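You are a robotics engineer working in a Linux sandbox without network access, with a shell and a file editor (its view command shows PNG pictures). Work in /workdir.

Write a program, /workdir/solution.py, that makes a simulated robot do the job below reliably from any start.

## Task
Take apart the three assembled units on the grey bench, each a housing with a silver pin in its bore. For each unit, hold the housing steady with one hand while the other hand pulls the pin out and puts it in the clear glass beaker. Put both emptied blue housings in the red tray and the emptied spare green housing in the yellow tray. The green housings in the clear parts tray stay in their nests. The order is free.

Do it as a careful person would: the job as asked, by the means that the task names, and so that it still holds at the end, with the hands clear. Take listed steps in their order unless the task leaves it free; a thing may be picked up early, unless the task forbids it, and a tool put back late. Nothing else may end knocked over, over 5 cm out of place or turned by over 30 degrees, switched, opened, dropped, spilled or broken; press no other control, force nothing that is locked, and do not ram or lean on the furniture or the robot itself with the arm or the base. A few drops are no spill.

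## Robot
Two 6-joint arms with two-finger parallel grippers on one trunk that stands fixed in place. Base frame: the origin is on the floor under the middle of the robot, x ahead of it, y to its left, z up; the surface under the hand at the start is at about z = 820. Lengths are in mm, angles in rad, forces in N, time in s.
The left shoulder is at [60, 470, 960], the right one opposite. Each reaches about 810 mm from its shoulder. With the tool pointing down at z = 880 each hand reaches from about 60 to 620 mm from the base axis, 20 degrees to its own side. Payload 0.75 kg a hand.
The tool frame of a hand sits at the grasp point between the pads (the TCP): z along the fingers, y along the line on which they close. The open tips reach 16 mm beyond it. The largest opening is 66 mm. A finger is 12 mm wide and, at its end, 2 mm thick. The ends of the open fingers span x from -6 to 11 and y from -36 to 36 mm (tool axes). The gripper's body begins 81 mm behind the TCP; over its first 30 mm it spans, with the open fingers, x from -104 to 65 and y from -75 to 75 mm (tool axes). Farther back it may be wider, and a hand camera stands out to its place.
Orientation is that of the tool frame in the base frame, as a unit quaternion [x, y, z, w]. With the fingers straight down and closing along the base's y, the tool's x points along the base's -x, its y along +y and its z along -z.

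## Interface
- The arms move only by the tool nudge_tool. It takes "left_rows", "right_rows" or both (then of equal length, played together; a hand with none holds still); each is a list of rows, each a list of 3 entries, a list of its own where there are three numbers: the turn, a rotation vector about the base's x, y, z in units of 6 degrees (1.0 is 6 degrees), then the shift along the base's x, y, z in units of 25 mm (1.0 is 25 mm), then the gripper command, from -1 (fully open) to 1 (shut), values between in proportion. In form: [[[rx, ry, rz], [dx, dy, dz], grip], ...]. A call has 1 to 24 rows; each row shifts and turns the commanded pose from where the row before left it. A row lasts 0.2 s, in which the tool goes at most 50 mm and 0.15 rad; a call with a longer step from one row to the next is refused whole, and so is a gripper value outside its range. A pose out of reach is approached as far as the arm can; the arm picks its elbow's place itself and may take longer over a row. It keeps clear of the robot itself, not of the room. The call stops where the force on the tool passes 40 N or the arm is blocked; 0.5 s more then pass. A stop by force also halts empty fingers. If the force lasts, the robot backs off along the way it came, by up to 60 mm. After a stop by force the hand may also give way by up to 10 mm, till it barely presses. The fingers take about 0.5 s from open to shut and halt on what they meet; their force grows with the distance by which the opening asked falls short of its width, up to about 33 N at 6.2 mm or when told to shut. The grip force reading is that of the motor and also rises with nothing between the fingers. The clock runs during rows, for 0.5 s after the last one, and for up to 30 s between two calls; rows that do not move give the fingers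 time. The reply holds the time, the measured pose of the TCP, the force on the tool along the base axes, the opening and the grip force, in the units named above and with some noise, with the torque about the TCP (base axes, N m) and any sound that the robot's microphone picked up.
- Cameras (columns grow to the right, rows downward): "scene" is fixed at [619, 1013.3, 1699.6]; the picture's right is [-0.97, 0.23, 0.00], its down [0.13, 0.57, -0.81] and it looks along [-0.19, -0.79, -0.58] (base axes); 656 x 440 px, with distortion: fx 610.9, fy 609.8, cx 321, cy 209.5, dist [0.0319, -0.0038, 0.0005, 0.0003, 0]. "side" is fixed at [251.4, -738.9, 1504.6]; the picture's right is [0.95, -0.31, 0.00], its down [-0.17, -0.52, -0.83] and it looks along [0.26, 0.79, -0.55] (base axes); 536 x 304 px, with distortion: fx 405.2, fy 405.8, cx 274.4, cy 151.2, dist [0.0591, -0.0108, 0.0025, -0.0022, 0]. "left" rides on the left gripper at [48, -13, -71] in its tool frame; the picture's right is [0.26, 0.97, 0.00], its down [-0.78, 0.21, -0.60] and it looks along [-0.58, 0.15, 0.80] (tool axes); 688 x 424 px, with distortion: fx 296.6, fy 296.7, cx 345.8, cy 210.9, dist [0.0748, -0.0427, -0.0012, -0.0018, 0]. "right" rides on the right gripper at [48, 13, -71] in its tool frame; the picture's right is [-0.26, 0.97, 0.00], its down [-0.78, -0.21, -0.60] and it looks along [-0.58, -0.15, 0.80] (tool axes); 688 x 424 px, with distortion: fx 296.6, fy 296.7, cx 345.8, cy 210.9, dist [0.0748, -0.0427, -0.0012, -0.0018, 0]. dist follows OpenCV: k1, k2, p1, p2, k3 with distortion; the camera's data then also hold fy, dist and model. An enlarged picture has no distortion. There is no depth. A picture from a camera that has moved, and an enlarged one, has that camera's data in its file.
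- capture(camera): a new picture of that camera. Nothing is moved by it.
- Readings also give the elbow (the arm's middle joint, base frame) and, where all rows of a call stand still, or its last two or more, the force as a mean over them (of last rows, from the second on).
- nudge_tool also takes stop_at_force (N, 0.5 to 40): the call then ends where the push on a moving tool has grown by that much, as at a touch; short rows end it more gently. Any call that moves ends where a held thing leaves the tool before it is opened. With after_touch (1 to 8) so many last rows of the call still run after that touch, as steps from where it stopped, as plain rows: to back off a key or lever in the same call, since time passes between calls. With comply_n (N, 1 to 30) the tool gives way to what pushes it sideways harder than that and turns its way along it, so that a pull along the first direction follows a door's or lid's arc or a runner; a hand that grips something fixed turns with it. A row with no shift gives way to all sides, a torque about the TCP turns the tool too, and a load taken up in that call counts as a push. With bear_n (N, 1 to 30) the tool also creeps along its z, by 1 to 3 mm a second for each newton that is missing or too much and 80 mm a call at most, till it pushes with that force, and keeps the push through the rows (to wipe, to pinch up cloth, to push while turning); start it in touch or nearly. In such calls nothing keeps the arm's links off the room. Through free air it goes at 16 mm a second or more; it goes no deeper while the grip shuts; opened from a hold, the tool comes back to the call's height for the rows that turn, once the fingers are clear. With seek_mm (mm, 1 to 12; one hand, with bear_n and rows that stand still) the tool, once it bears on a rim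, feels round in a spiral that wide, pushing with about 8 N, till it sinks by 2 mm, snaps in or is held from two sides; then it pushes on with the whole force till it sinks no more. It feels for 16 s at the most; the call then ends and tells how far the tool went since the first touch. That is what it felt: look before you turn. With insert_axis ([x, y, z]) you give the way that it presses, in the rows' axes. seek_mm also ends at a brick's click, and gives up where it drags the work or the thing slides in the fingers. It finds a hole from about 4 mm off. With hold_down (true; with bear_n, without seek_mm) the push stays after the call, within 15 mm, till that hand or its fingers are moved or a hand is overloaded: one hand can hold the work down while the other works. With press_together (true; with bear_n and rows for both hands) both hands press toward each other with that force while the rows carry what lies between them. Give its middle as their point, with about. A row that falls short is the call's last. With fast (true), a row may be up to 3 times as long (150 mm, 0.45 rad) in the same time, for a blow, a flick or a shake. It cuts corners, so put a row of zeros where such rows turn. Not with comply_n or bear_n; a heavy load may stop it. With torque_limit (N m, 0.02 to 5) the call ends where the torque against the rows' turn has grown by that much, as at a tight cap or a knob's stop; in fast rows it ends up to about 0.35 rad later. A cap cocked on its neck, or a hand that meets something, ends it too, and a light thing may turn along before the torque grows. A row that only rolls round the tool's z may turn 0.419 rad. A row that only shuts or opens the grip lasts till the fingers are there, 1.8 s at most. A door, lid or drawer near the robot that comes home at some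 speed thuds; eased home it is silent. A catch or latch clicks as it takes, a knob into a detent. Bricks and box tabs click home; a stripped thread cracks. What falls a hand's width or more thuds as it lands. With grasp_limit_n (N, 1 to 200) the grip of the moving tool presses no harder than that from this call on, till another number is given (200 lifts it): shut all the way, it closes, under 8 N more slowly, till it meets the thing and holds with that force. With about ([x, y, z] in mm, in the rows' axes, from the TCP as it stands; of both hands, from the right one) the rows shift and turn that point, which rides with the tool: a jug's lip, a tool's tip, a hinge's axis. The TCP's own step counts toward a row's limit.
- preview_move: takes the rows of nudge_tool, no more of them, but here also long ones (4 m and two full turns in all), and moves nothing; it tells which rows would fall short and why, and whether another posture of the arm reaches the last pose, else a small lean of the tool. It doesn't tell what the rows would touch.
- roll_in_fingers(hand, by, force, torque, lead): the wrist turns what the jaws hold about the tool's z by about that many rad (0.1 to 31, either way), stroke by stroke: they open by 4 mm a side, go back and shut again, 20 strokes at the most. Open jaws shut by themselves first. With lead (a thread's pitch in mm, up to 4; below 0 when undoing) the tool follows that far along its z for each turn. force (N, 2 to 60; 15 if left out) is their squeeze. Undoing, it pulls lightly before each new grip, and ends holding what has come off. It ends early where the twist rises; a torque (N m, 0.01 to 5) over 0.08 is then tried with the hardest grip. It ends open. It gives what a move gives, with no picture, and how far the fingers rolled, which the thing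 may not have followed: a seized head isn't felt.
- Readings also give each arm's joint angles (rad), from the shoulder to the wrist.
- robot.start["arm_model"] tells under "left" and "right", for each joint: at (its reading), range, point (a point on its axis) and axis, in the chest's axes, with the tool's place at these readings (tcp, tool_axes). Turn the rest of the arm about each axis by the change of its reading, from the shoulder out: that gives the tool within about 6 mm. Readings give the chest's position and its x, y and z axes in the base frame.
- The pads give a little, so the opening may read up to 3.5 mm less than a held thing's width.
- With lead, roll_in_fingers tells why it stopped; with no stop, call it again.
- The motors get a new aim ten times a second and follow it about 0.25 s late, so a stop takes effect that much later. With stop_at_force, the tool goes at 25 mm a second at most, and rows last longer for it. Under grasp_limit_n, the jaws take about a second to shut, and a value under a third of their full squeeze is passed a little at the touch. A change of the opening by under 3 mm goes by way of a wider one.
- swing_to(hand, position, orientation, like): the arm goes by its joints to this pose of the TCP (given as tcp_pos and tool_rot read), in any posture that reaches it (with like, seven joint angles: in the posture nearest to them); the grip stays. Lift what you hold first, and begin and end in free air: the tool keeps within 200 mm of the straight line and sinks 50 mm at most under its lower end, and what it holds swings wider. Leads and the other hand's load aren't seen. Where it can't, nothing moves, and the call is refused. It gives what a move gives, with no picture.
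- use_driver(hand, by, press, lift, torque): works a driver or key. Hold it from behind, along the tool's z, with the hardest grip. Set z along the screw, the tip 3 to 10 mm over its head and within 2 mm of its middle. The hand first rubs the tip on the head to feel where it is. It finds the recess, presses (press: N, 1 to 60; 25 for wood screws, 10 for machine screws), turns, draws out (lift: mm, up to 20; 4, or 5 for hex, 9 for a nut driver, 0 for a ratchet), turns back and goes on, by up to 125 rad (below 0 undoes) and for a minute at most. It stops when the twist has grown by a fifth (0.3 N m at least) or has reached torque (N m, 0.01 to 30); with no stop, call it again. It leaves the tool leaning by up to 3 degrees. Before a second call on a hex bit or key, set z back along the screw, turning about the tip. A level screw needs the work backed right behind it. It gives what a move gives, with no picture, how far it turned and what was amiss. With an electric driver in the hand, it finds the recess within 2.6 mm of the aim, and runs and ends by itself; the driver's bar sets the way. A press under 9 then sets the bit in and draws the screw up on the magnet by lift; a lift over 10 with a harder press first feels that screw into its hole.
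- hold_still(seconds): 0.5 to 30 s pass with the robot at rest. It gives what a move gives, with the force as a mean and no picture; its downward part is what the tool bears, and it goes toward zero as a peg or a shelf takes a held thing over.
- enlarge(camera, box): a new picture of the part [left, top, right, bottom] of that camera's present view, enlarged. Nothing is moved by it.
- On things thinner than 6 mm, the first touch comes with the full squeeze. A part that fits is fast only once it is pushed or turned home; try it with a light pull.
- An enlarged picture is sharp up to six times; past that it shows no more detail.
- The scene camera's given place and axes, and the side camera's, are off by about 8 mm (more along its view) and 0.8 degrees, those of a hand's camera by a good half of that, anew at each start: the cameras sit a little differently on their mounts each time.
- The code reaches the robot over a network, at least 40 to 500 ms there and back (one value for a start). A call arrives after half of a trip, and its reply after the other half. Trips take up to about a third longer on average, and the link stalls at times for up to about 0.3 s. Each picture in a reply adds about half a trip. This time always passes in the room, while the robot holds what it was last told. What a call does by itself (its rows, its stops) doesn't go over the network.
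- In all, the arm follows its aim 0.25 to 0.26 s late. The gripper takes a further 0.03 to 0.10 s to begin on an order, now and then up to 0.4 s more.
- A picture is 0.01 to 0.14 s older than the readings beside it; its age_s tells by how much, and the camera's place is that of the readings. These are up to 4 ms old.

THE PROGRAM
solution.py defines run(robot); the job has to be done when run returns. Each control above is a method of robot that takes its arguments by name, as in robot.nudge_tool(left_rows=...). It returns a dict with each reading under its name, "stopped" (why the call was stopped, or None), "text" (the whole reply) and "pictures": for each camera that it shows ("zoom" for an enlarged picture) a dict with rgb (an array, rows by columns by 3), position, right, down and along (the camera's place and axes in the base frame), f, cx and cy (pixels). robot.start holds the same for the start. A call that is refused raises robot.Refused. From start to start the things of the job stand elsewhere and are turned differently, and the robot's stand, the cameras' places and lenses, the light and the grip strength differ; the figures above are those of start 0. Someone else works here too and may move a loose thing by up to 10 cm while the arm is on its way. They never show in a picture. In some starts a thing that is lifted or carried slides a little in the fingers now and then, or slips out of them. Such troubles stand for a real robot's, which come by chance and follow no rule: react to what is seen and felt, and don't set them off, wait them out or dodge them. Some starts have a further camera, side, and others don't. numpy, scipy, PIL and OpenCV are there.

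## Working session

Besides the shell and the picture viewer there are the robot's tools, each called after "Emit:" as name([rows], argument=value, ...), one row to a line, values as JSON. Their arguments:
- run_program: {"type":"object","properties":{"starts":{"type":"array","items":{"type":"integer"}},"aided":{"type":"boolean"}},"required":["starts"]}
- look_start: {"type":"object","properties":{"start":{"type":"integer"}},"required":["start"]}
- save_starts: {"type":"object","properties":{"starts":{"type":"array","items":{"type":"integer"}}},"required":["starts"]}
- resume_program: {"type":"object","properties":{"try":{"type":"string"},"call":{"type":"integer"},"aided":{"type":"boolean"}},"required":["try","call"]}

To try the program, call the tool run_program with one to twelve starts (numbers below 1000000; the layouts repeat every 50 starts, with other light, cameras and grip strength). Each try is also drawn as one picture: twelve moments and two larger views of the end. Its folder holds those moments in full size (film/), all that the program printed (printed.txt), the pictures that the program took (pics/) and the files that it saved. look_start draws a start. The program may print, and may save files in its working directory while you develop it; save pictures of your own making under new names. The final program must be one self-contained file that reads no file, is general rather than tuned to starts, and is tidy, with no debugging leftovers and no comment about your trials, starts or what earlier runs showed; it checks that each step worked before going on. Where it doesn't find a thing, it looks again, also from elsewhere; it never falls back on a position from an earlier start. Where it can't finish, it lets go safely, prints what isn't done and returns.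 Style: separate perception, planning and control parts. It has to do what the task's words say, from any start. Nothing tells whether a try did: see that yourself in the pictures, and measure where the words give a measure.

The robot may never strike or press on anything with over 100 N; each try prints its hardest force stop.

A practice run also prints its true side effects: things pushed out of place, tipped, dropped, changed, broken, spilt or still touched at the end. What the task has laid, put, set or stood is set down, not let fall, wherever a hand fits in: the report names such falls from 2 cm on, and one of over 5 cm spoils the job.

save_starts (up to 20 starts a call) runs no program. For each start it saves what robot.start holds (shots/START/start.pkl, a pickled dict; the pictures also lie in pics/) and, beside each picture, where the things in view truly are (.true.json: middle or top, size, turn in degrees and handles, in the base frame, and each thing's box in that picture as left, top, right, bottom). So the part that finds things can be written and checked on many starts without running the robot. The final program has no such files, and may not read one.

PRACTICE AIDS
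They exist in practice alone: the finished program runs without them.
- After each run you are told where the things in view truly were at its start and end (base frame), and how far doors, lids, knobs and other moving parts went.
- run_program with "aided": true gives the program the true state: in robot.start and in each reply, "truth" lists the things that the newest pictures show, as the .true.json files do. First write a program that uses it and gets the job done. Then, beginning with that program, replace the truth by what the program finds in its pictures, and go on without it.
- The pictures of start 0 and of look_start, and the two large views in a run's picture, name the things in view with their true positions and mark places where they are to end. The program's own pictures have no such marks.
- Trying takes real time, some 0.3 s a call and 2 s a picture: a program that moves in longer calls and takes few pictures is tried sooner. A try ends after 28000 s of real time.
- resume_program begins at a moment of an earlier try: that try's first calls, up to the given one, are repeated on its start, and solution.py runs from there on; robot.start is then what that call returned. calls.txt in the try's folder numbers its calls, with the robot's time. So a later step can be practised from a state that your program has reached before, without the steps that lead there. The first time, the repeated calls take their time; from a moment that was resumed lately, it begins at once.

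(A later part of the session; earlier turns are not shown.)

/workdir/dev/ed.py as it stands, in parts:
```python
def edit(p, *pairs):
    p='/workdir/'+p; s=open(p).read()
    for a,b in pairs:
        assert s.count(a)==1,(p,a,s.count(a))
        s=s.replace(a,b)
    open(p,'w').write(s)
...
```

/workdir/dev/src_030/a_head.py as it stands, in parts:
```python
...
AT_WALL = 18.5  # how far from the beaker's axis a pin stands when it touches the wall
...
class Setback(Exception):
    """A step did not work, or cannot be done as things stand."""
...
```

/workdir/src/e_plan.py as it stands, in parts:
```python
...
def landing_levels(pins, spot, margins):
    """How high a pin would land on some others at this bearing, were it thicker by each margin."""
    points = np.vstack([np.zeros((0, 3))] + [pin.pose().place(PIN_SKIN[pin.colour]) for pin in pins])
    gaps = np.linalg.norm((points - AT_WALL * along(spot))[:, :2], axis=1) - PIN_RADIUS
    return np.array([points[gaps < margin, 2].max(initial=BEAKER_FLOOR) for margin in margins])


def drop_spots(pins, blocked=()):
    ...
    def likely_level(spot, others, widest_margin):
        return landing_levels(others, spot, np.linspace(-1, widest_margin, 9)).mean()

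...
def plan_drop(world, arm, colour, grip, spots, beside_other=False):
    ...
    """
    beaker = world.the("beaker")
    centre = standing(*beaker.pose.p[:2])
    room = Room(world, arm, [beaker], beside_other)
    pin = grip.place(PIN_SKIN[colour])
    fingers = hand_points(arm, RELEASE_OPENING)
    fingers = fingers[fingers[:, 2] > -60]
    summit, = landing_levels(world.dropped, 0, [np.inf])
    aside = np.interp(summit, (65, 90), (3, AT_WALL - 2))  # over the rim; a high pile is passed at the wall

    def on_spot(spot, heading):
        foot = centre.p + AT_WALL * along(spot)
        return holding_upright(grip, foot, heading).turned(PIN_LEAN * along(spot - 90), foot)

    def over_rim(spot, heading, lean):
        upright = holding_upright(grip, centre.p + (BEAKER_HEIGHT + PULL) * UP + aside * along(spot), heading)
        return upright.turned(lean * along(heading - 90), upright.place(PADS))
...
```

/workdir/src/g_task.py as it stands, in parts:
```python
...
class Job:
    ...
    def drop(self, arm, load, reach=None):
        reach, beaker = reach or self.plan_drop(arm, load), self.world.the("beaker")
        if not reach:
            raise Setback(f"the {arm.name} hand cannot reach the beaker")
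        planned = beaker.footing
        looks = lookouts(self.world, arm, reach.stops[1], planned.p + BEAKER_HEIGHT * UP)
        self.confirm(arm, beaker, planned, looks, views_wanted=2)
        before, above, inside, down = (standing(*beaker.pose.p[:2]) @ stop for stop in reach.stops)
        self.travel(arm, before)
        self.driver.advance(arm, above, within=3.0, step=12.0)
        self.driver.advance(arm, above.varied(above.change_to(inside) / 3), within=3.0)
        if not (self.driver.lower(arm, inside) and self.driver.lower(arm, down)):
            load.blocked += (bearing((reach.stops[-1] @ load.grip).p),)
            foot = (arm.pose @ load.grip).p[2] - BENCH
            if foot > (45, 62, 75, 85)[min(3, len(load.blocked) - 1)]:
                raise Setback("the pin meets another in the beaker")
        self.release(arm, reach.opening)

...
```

```bash
cd /workdir; for r in 031_start400 031_start402 030_start332 030_start313 032_start500; do echo == $r; grep -n "pins \[\|DROP\|lower\|SETBACK\|opening .* 29.5" runs/$r/trace.txt | cut -c1-230 | tail -22; done
```

```text
== 031_start400
112:[145]   pins [('b', [3, -14, 32], 4), ('b', [6, 16, 31], 1)] 2 [0.53, 0.29]  true [([4, -13, 32], 0), ([6, 14, 32], 0)]
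125:[160]   lower True foot 4
132:[170]   pins [('b', [4, -14, 32], 3), ('b', [6, 16, 32], 1)] 2 [0.52, 0.29]  true [([4, -13, 32], 0), ([6, 14, 32], 0)]
148:[188] DROP left  left cpu 80
158:[201]   lower True foot 72
162:[208]   lower False foot 64
163:[208] SETBACK the pin meets another in the beaker
168:[221]   pins [('b', [4, -15, 32], 3), ('b', [6, 16, 32], 1)] 2 [0.53, 0.32]  true [([5, -14, 32], 0), ([5, 14, 32], 0)]
169:[221] DROP left  cpu 89
178:[232]   lower True foot 72
182:[239]   lower False foot 64
183:[239] SETBACK the pin meets another in the beaker
187:[248]   pins [('b', [5, -16, 32], 2), ('b', [6, 16, 31], 1)] 2 [0.48, 0.4]  true [([6, -15, 32], 0), ([5, 14, 32], 0)]
188:[248] DROP left  cpu 99
198:[261]   lower True foot 71
202:[268]   lower False foot 65
203:[269]   opening left 29.5 -> 30.0
208:[279]   pins [('b', [8, -18, 33], 2), ('b', [6, 16, 31], 1), ('g', [-15, 3, 81], 18)] 2 [0.45, 0.49, 0.21, 0.48, 0.24]  true [([9, -17, 32], 0), ([6, 15, 32], 0), ([-15, 2, 80], 21)]
213:[283] SETBACK the green housing is no longer before the left hand
218:[289]   pins [('b', [8, -18, 33], 2), ('b', [6, 16, 31], 0), ('g', [-15, 3, 81], 19)] 2 [0.46, 0.49, 0.23, 0.49, 0.25]  true [([9, -17, 32], 0), ([6, 15, 32], 0), ([-15, 2, 80], 21)]
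231:[306]   lower True foot 6
238:[316]   pins [('b', [8, -18, 33], 2), ('b', [6, 17, 31], 0), ('g', [-14, 3, 81], 18)] 2 [0.46, 0.5, 0.48, 0.48, 0.25]  true [([9, -17, 32], 0), ([6, 15, 32], 0), ([-15, 2, 80], 21)]
== 031_start402
40:[51]   lower True foot 70
45:[55]   lower True foot 43
46:[56]   opening left 29.5 -> 29.7
52:[69]   pins [('b', [11, -13, 31], 1)] 1 [0.55]  true [([11, -12, 32], 0)]
62:[80] SETBACK the right hand's camera does not show the red tray
65:[83]   pins [('b', [11, -13, 31], 1)] 1 [0.55]  true [([11, -12, 32], 0)]
73:[93]   lower True foot 3
79:[101]   pins [('b', [11, -13, 31], 1)] 1 [0.54]  true [([11, -12, 32], 0)]
95:[117] DROP left  left cpu 45
105:[129]   lower True foot 70
109:[133]   lower True foot 50
110:[134]   opening left 29.5 -> 29.8
116:[148]   pins [('b', [14, -11, 31], 2), ('b', [-13, 2, 33], 2)] 1 [0.57, 0.51]  true [([13, -10, 32], 0), ([-13, 1, 32], 0)]
129:[168]   lower True foot 4
135:[176]   pins [('b', [13, -10, 32], 2), ('b', [-13, 1, 33], 2)] 1 [0.59, 0.51]  true [([13, -10, 32], 0), ([-13, 1, 32], 0)]
151:[192] DROP left  left cpu 74
161:[204]   lower True foot 70
164:[206]   lower True foot 61
165:[207]   opening left 29.5 -> 29.8
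171:[220]   pins [('b', [0, -10, 41], 21), ('b', [-10, 17, 62], 2), ('g', [16, 6, 66], 9)] 1 [0.49, 0.48, 0.35, 0.38, 0.28]  true [([12, -13, 32], 0), ([-15, 0, 32], 0), ([5, 15, 81], 20)]
184:[234]   lower True foot 5
190:[242]   pins [('b', [0, -10, 41], 21), ('b', [-10, 17, 62], 2), ('g', [16, 6, 66], 9)] 1 [0.48, 0.48, 0.26, 0.39, 0.26]  true [([12, -13, 32], 0), ([-15, 0, 32], 0), ([5, 15, 81], 20)]
== 030_start332
30:[39] DROP left  left cpu 23
40:[53]   lower 0.0 foot 69
45:[57]   lower 0.0 foot 43
46:[58]   opening left 29.5 -> 29.8
53:[74]   pins [('b', [0, -12, 31], 0)] 2 [0.65]  true [([0, -11, 32], 0)]
66:[89]   lower 0.0 foot 4
73:[99]   pins [('b', [-1, -11, 31], 0)] 2 [0.64]  true [([0, -11, 32], 0)]
89:[119] DROP left  left cpu 52
98:[131]   lower 0.0 foot 69
102:[134]   lower 0.0 foot 49
103:[135]   opening left 29.5 -> 29.3
110:[150]   pins [('b', [-5, -15, 31], 0), ('b', [10, 14, 32], 0)] 2 [0.58, 0.51]  true [([-5, -15, 32], 0), ([10, 13, 32], 0)]
123:[165]   lower 0.0 foot 4
130:[175]   pins [('b', [-6, -15, 31], 1), ('b', [9, 14, 31], 0)] 2 [0.61, 0.62]  true [([-5, -15, 32], 0), ([10, 13, 32], 0)]
146:[193] DROP right  right cpu 84
156:[209]   lower 0.0 foot 71
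159:[211]   lower 0.0 foot 62
160:[212]   opening right 29.5 -> 29.8
167:[227]   pins [('b', [-5, -17, 31], 0), ('b', [11, 15, 32], 1), ('g', [-16, 4, 81], 17)] 2 [0.6, 0.56, 0.42, 0.54, 0.49]  true [([-4, -17, 32], 0), ([12, 13, 32], 0), ([-15, 3, 81], 19)]
180:[246]   lower 0.0 foot 5
187:[256]   pins [('b', [-5, -17, 31], 0), ('b', [12, 15, 31], 0), ('g', [-16, 4, 81], 18)] 2 [0.55, 0.55, 0.4, 0.54, 0.44]  true [([-4, -17, 32], 0), ([12, 13, 32], 0), ([-15, 3, 81], 19)]
== 030_start313
45:[51]   opening left 29.5 -> 29.8
52:[66]   pins [('b', [5, 14, 34], 4)] 2 [0.51]  true [([4, 15, 32], 0)]
65:[80]   lower 0.0 foot 4
72:[90]   pins [('b', [6, 13, 33], 6)] 2 [0.52]  true [([4, 15, 32], 0)]
88:[106] DROP left  left cpu 49
98:[119]   lower 0.0 foot 70
102:[122]   lower 0.0 foot 53
103:[123]   opening left 29.5 -> 29.7
110:[138]   pins [('b', [8, 16, 33], 0), ('b', [-7, -7, 33], 2)] 2 [0.52, 0.38]  true [([8, 17, 32], 0), ([-8, -6, 32], 0)]
123:[152]   lower 0.0 foot 4
130:[162]   pins [('b', [8, 17, 33], 1), ('b', [-7, -7, 32], 1)] 2 [0.51, 0.38]  true [([8, 17, 32], 0), ([-8, -6, 32], 0)]
146:[178] DROP left  left cpu 81
156:[193]   lower 7.3 foot 73
157:[193] SETBACK the pin meets another in the beaker
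162:[208]   pins [('b', [8, 17, 33], 1), ('b', [-8, -7, 32], 1)] 2 [0.5, 0.37]  true [([8, 17, 32], 0), ([-8, -6, 32], 0)]
163:[208] DROP left  cpu 91
173:[221]   lower 0.0 foot 70
175:[222]   lower 0.0 foot 65
176:[223]   opening left 29.5 -> 29.7
181:[233]   pins [('b', [8, 17, 33], 1), ('b', [-18, 2, 83], 7), ('g', [-5, -14, 29], 10)] 2 [0.51, 0.52, 0.49, 0.5, 0.21]  true [([8, 17, 32], 0), ([-8, -6, 32], 0), ([-19, 4, 85], 6)]
196:[252]   lower 0.0 foot 6
203:[262]   pins [('b', [8, 17, 32], 1), ('b', [-18, 3, 82], 7), ('g', [-4, -15, 28], 11)] 2 [0.51, 0.49, 0.49, 0.52, 0.21]  true [([8, 17, 32], 0), ([-8, -6, 32], 0), ([-19, 4, 85], 6)]
== 032_start500
67:[92]   lower False foot 15
74:[102]   pins [('b', [1, -4, 32], 0)] 2 [0.57]  true [([0, -5, 32], 0)]
90:[120] DROP left  left cpu 46
100:[133]   lower True foot 73
103:[135]   lower True foot 65
104:[136]   opening left 29.5 -> 30.0
111:[151]   pins [('b', [0, -4, 32], 1), ('b', [-17, 4, 90], 6)] 2 [0.52, 0.63]  true [([0, -4, 32], 0), ([-18, 4, 89], 7)]
125:[171]   lower False foot 8
132:[181]   pins [('b', [1, -4, 32], 0), ('b', [-17, 4, 90], 7)] 2 [0.66, 0.47]  true [([0, -4, 32], 0), ([-18, 4, 89], 7)]
148:[201] DROP left  left cpu 79
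160:[222]   lower False foot 81
161:[222] SETBACK the pin meets another in the beaker
166:[234]   pins [('b', [17, -10, 33], 1), ('b', [-10, 6, 85], 30)] 2 [0.68, 0.64]  true [([-10, 5, 84], 29)]
167:[234] DROP left  cpu 90
175:[246]   lower True foot 83
178:[249]   lower True foot 76
179:[250]   opening left 29.5 -> 29.9
184:[260]   pins [('b', [17, -11, 33], 1), ('b', [16, -3, 88], 10), ('g', [-15, 9, 88], 23)] 1 [0.79, 0.68, 0.42, 0.36, 0.42]  true [([-12, 7, 84], 21), ([13, -3, 87], 16)]
189:[265] SETBACK the green housing is no longer before the left hand
194:[271]   pins [('b', [17, -10, 32], 1), ('b', [16, -3, 87], 10), ('g', [-15, 9, 88], 23)] 1 [0.78, 0.67, 0.43, 0.43, 0.43]  true [([-12, 7, 84], 21), ([13, -3, 87], 16)]
207:[288]   lower True foot 6
214:[298]   pins [('b', [16, -10, 32], 1), ('b', [16, -3, 87], 10), ('g', [-15, 9, 88], 23)] 1 [0.79, 0.66, 0.42, 0.42, 0.43]  true [([-12, 7, 84], 21), ([13, -3, 87], 16)]
```

```bash
cd /workdir; cp -r src dev/src_032; python - <<'E'
import sys; sys.path.insert(0,'dev')
from ed import *
edit('src/e_plan.py',
 ("landing_levels(others, spot, np.linspace(-1, widest_margin, 9)).mean()", "landing_levels(others, spot, np.r_[-7, -4, np.linspace(-1, widest_margin, 9)]).mean()"),
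 ("(3, AT_WALL - 2))", "(3, AT_WALL - 5))"))
edit('src/g_task.py', ('raise Setback("the pin meets another in the beaker")', 'raise Setback("the pin is held up on its way into the beaker")'))
E
dev/mk.sh; cat src/d_world.py
```

```text
2568 solution.py
# ======================================================================================
# Perception: the scene and the robot's own errors, estimated together
# ======================================================================================

FIXED_CAMERA_DOUBT = np.array([0.8] * 3 + [10.0] * 3)
JOINT_DOUBT = np.array([1.0, 1.0, 1.3, 3.0, 2.5, 3.0])
STAND_DOUBT = np.array([3.0] * 3)
SLACK_DOUBT = np.array([0.3] * 3 + [1.2] * 3)
ANYWHERE = np.array([0.3, 0.3, 60.0, 100.0, 100.0, 0.7])
NUDGED = np.array([1.0, 1.0, 3.0, 3.0, 3.0, 1.2])
JOLTED = np.array([0.0, 0.0, 0.0, 8.0, 8.0, 0.0])
SHAPE_DOUBT = {"housing": np.array([0.4] * 3 + [0.3] * 3), "beaker": np.array([0.5] * 3 + [0.8] * 3),
               "tray": np.array([0.5] * 3 + [1.5] * 3)}


class FixedCamera:
    def __init__(self, picture):
        self.errors = np.zeros(6)
        self.overview = View(picture, self)

    @staticmethod
    def viewpoint(view, errors):
        return view.stated.varied(errors)


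class Arm:
    """An arm as it truly is. Its errors are six joint offsets, a shift of its stand, and a slack
    at the tool that holds only near the present posture."""

    def __init__(self, name, shoulder):
        self.name, self.side = name, SIDES[name]
        self.linkage = Linkage(shoulder)
        self.errors = np.zeros(15)
        self.posture = None  # as read
        self.mount = None  # the camera in the tool frame
        self.opening = FULL_OPENING
        self.load = None

    def pose_at(self, posture, errors=None):
        errors = self.errors if errors is None else errors
        return self.linkage.tool(posture + errors[:6]).shifted(errors[6:9]).varied(errors[9:])

    def posture_for(self, pose):
        tool = pose.varied(-self.errors[9:]).shifted(-self.errors[6:9])
        return self.linkage.posture(tool) - self.errors[:6]

    @property
    def pose(self):
        return self.pose_at(self.posture)

    def viewpoint(self, view, errors):
        return self.pose_at(view.posture, errors) @ self.mount

    def hide_fingers(self, view):
        """The fingers mirror the colours round them, so their dark tone alone does not mark them."""
        view.hide(view.covered_by([self.mount.local(part + [0, sign * self.opening / 2, 0])
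                                   for sign in (-1, 1) for part in finger_parts(sign)]))

    def hide_load(self, view):
        mask = view.covered_by([self.mount.local(self.load.grip.place(part)) for part in self.load.parts])
        view.hide(ndimage.binary_dilation(mask, iterations=4))


class Thing:
    """A housing or tray, named by its colour, or the beaker."""

    def __init__(self, kind, pose):
        self.kind, self.base, self.errors = kind, pose, np.zeros(6)
        self.sort = "housing" if kind in TRAY_FOR else "beaker" if kind == "beaker" else "tray"
        self.with_pin = kind in TRAY_FOR
        self.carried = False
        self.seen_in = None  # the last view that agreed with it
        self.measured_in = None  # the last one that showed enough to measure it

    def __str__(self):
        return self.kind if self.kind == self.sort else f"{self.kind} {self.sort}"

    @property
    def pose(self):
        return self.base.varied(self.errors)

    @property
    def footing(self):
        """Its pose without the estimate's tilt."""
        pose = self.pose
        return standing(*pose.p[:2], pose.yaw, pose.p[2])

    @property
    def parts(self):
        if self.sort == "beaker":
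            return [cylinder(BEAKER_RIM, 0, BEAKER_HEIGHT)]
        return SOLIDS[self.kind] + [PIN_SOLID[self.kind]] if self.with_pin else SOLIDS[self.kind]

    @property
    def occluder(self):
        return PIN_SOLID[self.kind] if self.with_pin else None

    def holds(self, points):
        """Whether points lie well within this tray."""
        return rectangle_gap(self.footing.local(points), TRAY_WIDTH, TRAY_LENGTH, 12) < -15

    def covers(self, view, points, margin):
        """Which of a view's flattened points lie within a margin (mm) of this thing's outline."""
        corners = view.pose.local(self.pose.place(np.vstack(SOLIDS[self.kind])))
        corners = corners[corners[:, 2] > NEAREST]
        if len(corners) < 30:
            return np.zeros(len(points), bool)
        return outside_by(silhouette(corners), points) < margin / corners[:, 2].mean()


@dataclass(eq=False)
class Load:
    """What a hand carries, at `grip` in its tool frame: a housing, or else the pin of one of this colour."""
    colour: str
    grip: Pose
    housing: Thing = None
    blocked: tuple = ()  # the bearings in the beaker at which it has not gone down

    @property
    def parts(self):
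        return SOLIDS[self.colour] if self.housing else [PIN_SOLID[self.colour]]

    @property
    def width(self):
        return 2 * (BOSS_RADIUS[self.colour] if self.housing else PIN_RADIUS)


@dataclass(eq=False)
class Pin:
    """A pin that is neither in a bore nor in a hand. While in the beaker, its lie is given from its foot."""
    colour: str
    lie: np.ndarray
    located: bool = False  # whether its place has been confirmed since it left the hand

    @property
    def size(self):
        return PIN_LENGTH[self.colour]

    @property
    def footing(self):
        """The place on the bench below its middle, turned along it if it has toppled."""
        return standing(*self.lie[:2], bearing(self.lie[3:]) if abs(self.lie[5]) < 0.9 else 0.0)

    def pose(self, end=1):
        """The frame at one of its ends whose z runs along it and whose y is level."""
        axis = end * self.lie[3:]
        axes = turn([0, 0, bearing(axis)]) @ turn([0, np.degrees(np.arccos(np.clip(axis[2], -1, 1))), 0])
        return Pose(self.lie[:3] - self.size / 2 * axis, axes)


class Estimator:
    """A Kalman filter over the errors of cameras, arms and things."""

    def __init__(self):
        self.slots = {}
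        self.covariance = np.zeros((0, 0))

    def enrol(self, owner, spread):
        self.slots[owner] = len(self.covariance) + np.arange(len(spread))
        self.covariance = np.pad(self.covariance, (0, len(spread)))
        self.loosen(owner, spread)

    def loosen(self, owner, spread, keep=1.0):
        """Keep only a share of what is known of an owner's errors, and add this spread."""
        slot, keep = self.slots[owner], keep * np.ones(len(spread))
        owner.errors *= keep
        self.covariance[slot] *= keep[:, None]
        self.covariance[:, slot] *= keep
        self.covariance[slot, slot] += np.square(spread)

    def linked(self, view, thing):
        """The slots and errors that bear on a view of a thing, and the relative pose they give."""
        camera, split = view.camera, len(view.camera.errors)

        def relative(errors):
            return camera.viewpoint(view, errors[:split]).inverse() @ thing.base.varied(errors[split:])

        return np.r_[self.slots[camera], self.slots[thing]], np.r_[camera.errors, thing.errors], relative

    def doubt(self, view, thing):
        """The spread of a thing's turn and shift as it should appear in a view."""
        slots, errors, relative = self.linked(view, thing)
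        camera, expected = view.pose, thing.pose
        _, jacobian = slopes(lambda x: expected.change_to(camera @ relative(x)), errors)
        return np.sqrt(np.diag(jacobian @ self.covariance[np.ix_(slots, slots)] @ jacobian.T))

    def update(self, thing, sighting, gate=25.0):
        """Take a sighting in, unless it contradicts what is known."""
        slots, prior, relative = self.linked(sighting.view, thing)
        weights, offset = sighting.as_measurement()
        shape = weights * SHAPE_DOUBT[thing.sort]
        errors = prior
        for _ in range(3):
            misfit, jacobian = slopes(
                lambda x: weights @ sighting.pose.change_to(sighting.camera @ relative(x)) + offset, errors)
            surprise = jacobian @ (errors - prior) - misfit
            cross = self.covariance[:, slots] @ jacobian.T
            trust = np.linalg.inv(jacobian @ cross[slots] + shape @ shape.T + np.eye(6))
            change = cross @ trust @ surprise
            errors = prior + change[slots]
        if surprise @ trust @ surprise > gate:
            return False
        for owner, slot in self.slots.items():
            owner.errors += change[slot]
        self.covariance -= cross @ trust @ cross.T
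        thing.seen_in = thing.measured_in = sighting.view
        return True


class World:
    """What is known of the robot and of the things of the job."""

    def __init__(self, start):
        self.estimator = Estimator()
        self.things = []
        self.dropped, self.strays = [], []  # the pins in the beaker, and those that fell elsewhere
        self.row = None  # the middle of the units as they stood at first
        self.cameras = {name: FixedCamera(picture) for name, picture in start["pictures"].items()
                        if name not in SIDES}
        self.arms = {name: Arm(name, np.add(start["chest position"], start["arm_model"][name]["point"][1]))
                     for name in SIDES}
        for camera in self.cameras.values():
            self.estimator.enrol(camera, FIXED_CAMERA_DOUBT)
        for arm in self.arms.values():
            self.estimator.enrol(arm, np.r_[JOINT_DOUBT, STAND_DOUBT, SLACK_DOUBT])

    def all_of(self, *kinds):
        return [thing for thing in self.things if thing.kind in kinds]

    def the(self, kind):
        if not self.all_of(kind):
            raise Setback(f"the {Thing(kind, None)} was not found")
        return self.all_of(kind)[0]

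    def missing(self):
        """The kinds of which too few have been found."""
        return [kind for kind, count in {**HOW_MANY, "beaker": 1}.items() if len(self.all_of(kind)) < count]

    def in_its_tray(self, housing):
        return any(tray.holds(housing.pose.p) for tray in self.all_of(TRAY_FOR[housing.kind]))

    def waiting(self):
        """The housings that are neither in a hand nor done with."""
        return [housing for housing in self.all_of(*TRAY_FOR)
                if not housing.carried and (housing.with_pin or not self.in_its_tray(housing))]

    def floor(self, points):
        """The level of the bench or of a tray's floor under these points."""
        return BENCH + TRAY_FLOOR * sum(tray.holds(points) for tray in self.all_of(*TRAY_FOR.values()))

    def other(self, arm):
        return next(other for other in self.arms.values() if other is not arm)

    def add(self, kind, pose):
        thing = Thing(kind, pose)
        self.things.append(thing)
        self.estimator.enrol(thing, ANYWHERE)
        return thing

    def put(self, thing, pose, spread):
        thing.base = pose
        self.estimator.loosen(thing, spread, keep=0.0)

    def unload(self, arm):
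        """Note where a hand's load has gone, whether it was let go or slipped out."""
        load, arm.load = arm.load, None
        pose, half = arm.pose @ load.grip, PIN_LENGTH[load.colour] / 2
        if load.housing:
            self.put(load.housing, standing(*pose.p[:2], pose.yaw, self.floor(pose.p)), NUDGED)
            load.housing.carried, load.housing.seen_in = False, None
            return
        beaker = self.the("beaker")
        offset = (pose.p - beaker.pose.p)[:2]
        if length(offset) < AT_WALL + 6:
            offset *= AT_WALL / max(AT_WALL, length(offset))
            self.dropped.append(Pin(load.colour, np.r_[offset, BEAKER_FLOOR + half, UP]))
            self.estimator.loosen(beaker, JOLTED)
        else:
            self.strays.append(Pin(load.colour, np.r_[pose.p[:2], BENCH + half, UP]))

    def arm_moved(self, arm, posture):
        """The slack measured in one posture fades with the distance from it."""
        if arm.posture is not None:
            change = arm.linkage.tool(arm.posture).change_to(arm.linkage.tool(posture))
            keep = np.exp(-length(change[:3]) / 60 - length(change[3:]) / 400)
            self.estimator.loosen(arm, np.r_[np.zeros(9), SLACK_DOUBT * np.sqrt(1 - keep ** 2)],
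                                  np.r_[np.ones(9), np.full(6, keep)])
        arm.posture = posture

    def observe(self, view):
        """Follow the things that a view shows, also those that are new or have been moved."""
        if view.camera in self.arms.values() and view.camera.load:
            view.camera.hide_load(view)
        blobs = {colour: find_blobs(view, colour) for colour in HOW_MANY}
        for colour in HOW_MANY:
            for thing in self.all_of(colour):
                if not thing.carried:
                    self.follow(view, thing, blobs[colour])
        for colour in HOW_MANY:
            for blob in sorted(blobs[colour], key=lambda blob: -blob.area):
                self.identify(view, blob, colour)
        for beaker in self.all_of("beaker"):
            self.follow_beaker(view, beaker)

    def follow(self, view, thing, blobs):
        """Fit a thing where it is expected; the blobs that it explains are taken off the list."""
        doubt = self.estimator.doubt(view, thing)
        error = 2 * length(doubt[3:]) + 1
        own = [blob for blob in blobs if thing.covers(view, view.flatten(blob.middle), error)[0]]
        if not own:
            return
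        edge = np.vstack([blob.edge for blob in own])
        for twin in self.all_of(thing.kind):  # the blobs of two like things may run together
            if twin is not thing and not twin.carried:
                edge = edge[~twin.covers(view, edge, error)]
        if len(edge) < 24:
            return
        sighting = Sighting(view, SOLIDS[thing.kind], edge, thing.pose, thing.occluder, GRAIN[thing.sort])
        sighting.refine(2 * doubt + 0.3, (error, error / 3, 0))
        if sighting.spill > 0.15:
            return
        if sighting.agreement > 0.35 and sighting.coverage > 0.2 and self.estimator.update(thing, sighting):
            thing.seen_in = view
        elif np.mean(Sighting(view, SOLIDS[thing.kind], edge, thing.pose).gaps() > error) < 0.03:
            thing.seen_in = view
        else:
            return
        blobs[:] = [blob for blob in blobs if blob not in own]

    def identify(self, view, blob, colour):
        """Take an unexplained blob for a thing that has been moved, or for one not seen before."""
        place = view.on_level(blob.middle, BENCH + 10)
        is_housing = colour in TRAY_FOR
        full = FLANGE_LENGTH * FLANGE_WIDTH if is_housing else TRAY_WIDTH * TRAY_LENGTH
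        if not in_work_area(place) or not 0.1 < blob.area / view.scale_at(place) ** 2 / full < 2.6:
            return
        unseen = [thing for thing in self.all_of(colour) if thing.seen_in is not view and not thing.carried]
        thing = min(unseen, key=lambda thing: length(thing.pose.p - place), default=None)
        is_new = colour in self.missing() and not (is_housing and place[0] > TWO_HANDED_REACH)
        if thing is None or length(thing.pose.p - place) > (65 if is_new else 150):
            if not is_new:
                return
            thing = None
        occluder = thing.occluder if thing else PIN_SOLID.get(colour)
        spread = 2 * self.estimator.doubt(view, thing) + 0.5 if thing else np.array([2, 2, 0, 0, 0, 15.0])
        sighting = fit_blob(view, blob, colour, occluder, spread)
        if not sighting.convincing:
            return
        thing = thing or self.add(colour, standing(*sighting.pose.p[:2], sighting.pose.yaw))
        if abs(wrap(sighting.pose.yaw - thing.pose.yaw)) > 90:
            sighting.pose = sighting.pose @ standing(0, 0, 180, 0)
        self.accept(thing, sighting)

    def accept(self, thing, sighting):
        """Take in a trusted sighting; if it contradicts what is known, the thing has been moved."""
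        if not self.estimator.update(thing, sighting):
            old, new = thing.footing, standing(*sighting.pose.p[:2], sighting.pose.yaw, thing.pose.p[2])
            for housing in self.all_of(*TRAY_FOR):
                if TRAY_FOR[housing.kind] == thing.kind and thing.holds(housing.pose.p):
                    self.put(housing, new @ old.inverse() @ housing.footing, 3 * NUDGED)
            self.put(thing, new, ANYWHERE)
            self.estimator.update(thing, sighting, gate=60.0)

    def follow_beaker(self, view, beaker):
        """Fit the rim where it is expected; the sighting, if it was taken in."""
        doubt = self.estimator.doubt(view, beaker)
        reach = min(20, 2.5 * length(doubt[3:]) + 3)
        sighting = sight_rim(view, beaker.pose, reach, np.r_[2 * doubt[:2] + 0.3, 1e-3, 2 * doubt[3:] + 2])
        if sighting and not self.estimator.update(beaker, sighting) and sighting.coverage > 0.7:
            self.estimator.loosen(beaker, JOLTED)
            if view.camera in self.arms.values():
                self.estimator.loosen(view.camera, np.r_[np.zeros(9), 2 * SLACK_DOUBT])
            self.estimator.update(beaker, sighting)
        return sighting if beaker.measured_in is view else None

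    def find_beaker(self, views):
        """Search the whole bench; views from several sides leave no room for a false match."""
        place, vote = best_rim_place(views, *WORK_AREA)
        if vote < 0.2:
            return
        beaker = (self.all_of("beaker") or [self.add("beaker", place)])[0]
        self.put(beaker, place, np.array([0.3, 0.3, 1e-3, 5, 5, 0.7]))
        for view in views:
            self.follow_beaker(view, beaker)

    def follow_dropped(self, rims):
        """Find how the pins lie in the beaker, the clearest first, from close sightings of its rim."""
        maps = [EdgeMap(rim.view, rim.pose.place(BEAKER_HEIGHT * UP) - BEAKER_HEIGHT * UP) for rim in rims]
        settled = []
        for edges in maps:
            edges.explain(RIM, 4.5, filled=False)
        while len(settled) < len(self.dropped):
            groups = [[pin for pin in self.dropped if pin.colour == colour and pin not in settled]
                      for colour in TRAY_FOR]
            fits = [(*fit_in_beaker(maps, group, settled, len(self.dropped) == 1), group)
                    for group in groups if group]
            _, evidence, lie, group = max(fits, key=lambda fit: fit[0])
            pin = min(group, key=lambda pin: length(pin.lie[:3] - lie[:3]))
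            if evidence > FAINT_PIN:
                pin.lie, pin.located = lie, True
            settled.append(pin)
            for edges in maps:
                edges.explain(pin.pose().place(PIN_SOLID[pin.colour]))

    def edge_maps(self, pin, views, origin, under=None):
        """The edges of some views that neither the things, save the one under it, nor other pins explain."""
        maps = [EdgeMap(view, origin) for view in views]
        opaque = ("housing",) if views[0].camera in self.arms.values() else ("housing", "beaker")
        known = [(thing.pose.place(part), thing.sort in opaque)
                 for thing in self.things if not thing.carried and thing is not under for part in thing.parts]
        known += [(other.pose().place(PIN_SOLID[other.colour]), True) for other in self.strays
                  if other.located and other is not pin]
        for edges, (points, filled) in itertools.product(maps, known):
            edges.explain(points - origin, filled=filled)
        return maps

    def fit_stray(self, pin, views, middle, reach):
        """The evidence for a pin within reach of a point of the bench, and the lie that it would have."""
        maps = self.edge_maps(pin, views, middle)
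        fits = [(*fit_on_bench(maps, pin.size, reach, lambda at: self.floor(middle + at) - BENCH), middle)]
        for housing in self.all_of(*TRAY_FOR):
            foot = housing.pose.p
            if not (housing.with_pin or housing.carried) and np.abs(foot - middle).max() < reach + 25:
                maps = self.edge_maps(pin, views, foot, housing)
                fits.append((*fit_on_housing(maps, pin.size, housing.kind), foot))
        evidence, _, lie, origin = max(fits, key=lambda fit: fit[0])
        return evidence, np.r_[origin + lie[:3], np.copysign(1, lie[3:] @ pin.lie[3:]) * lie[3:]]

    def locate(self, pin, lie):
        """Note where a fallen pin has been found; back in a bore, it makes a unit again."""
        pin.lie, pin.located = lie, True
        for housing in self.all_of(pin.colour):
            if not housing.with_pin and is_seated(lie[None] - np.r_[housing.pose.p, 0, 0, 0], pin.size)[0]:
                housing.with_pin = True
                self.strays.remove(pin)


def in_work_area(point):
    return all(low < value < high for value, (low, high) in zip(point, WORK_AREA))
```

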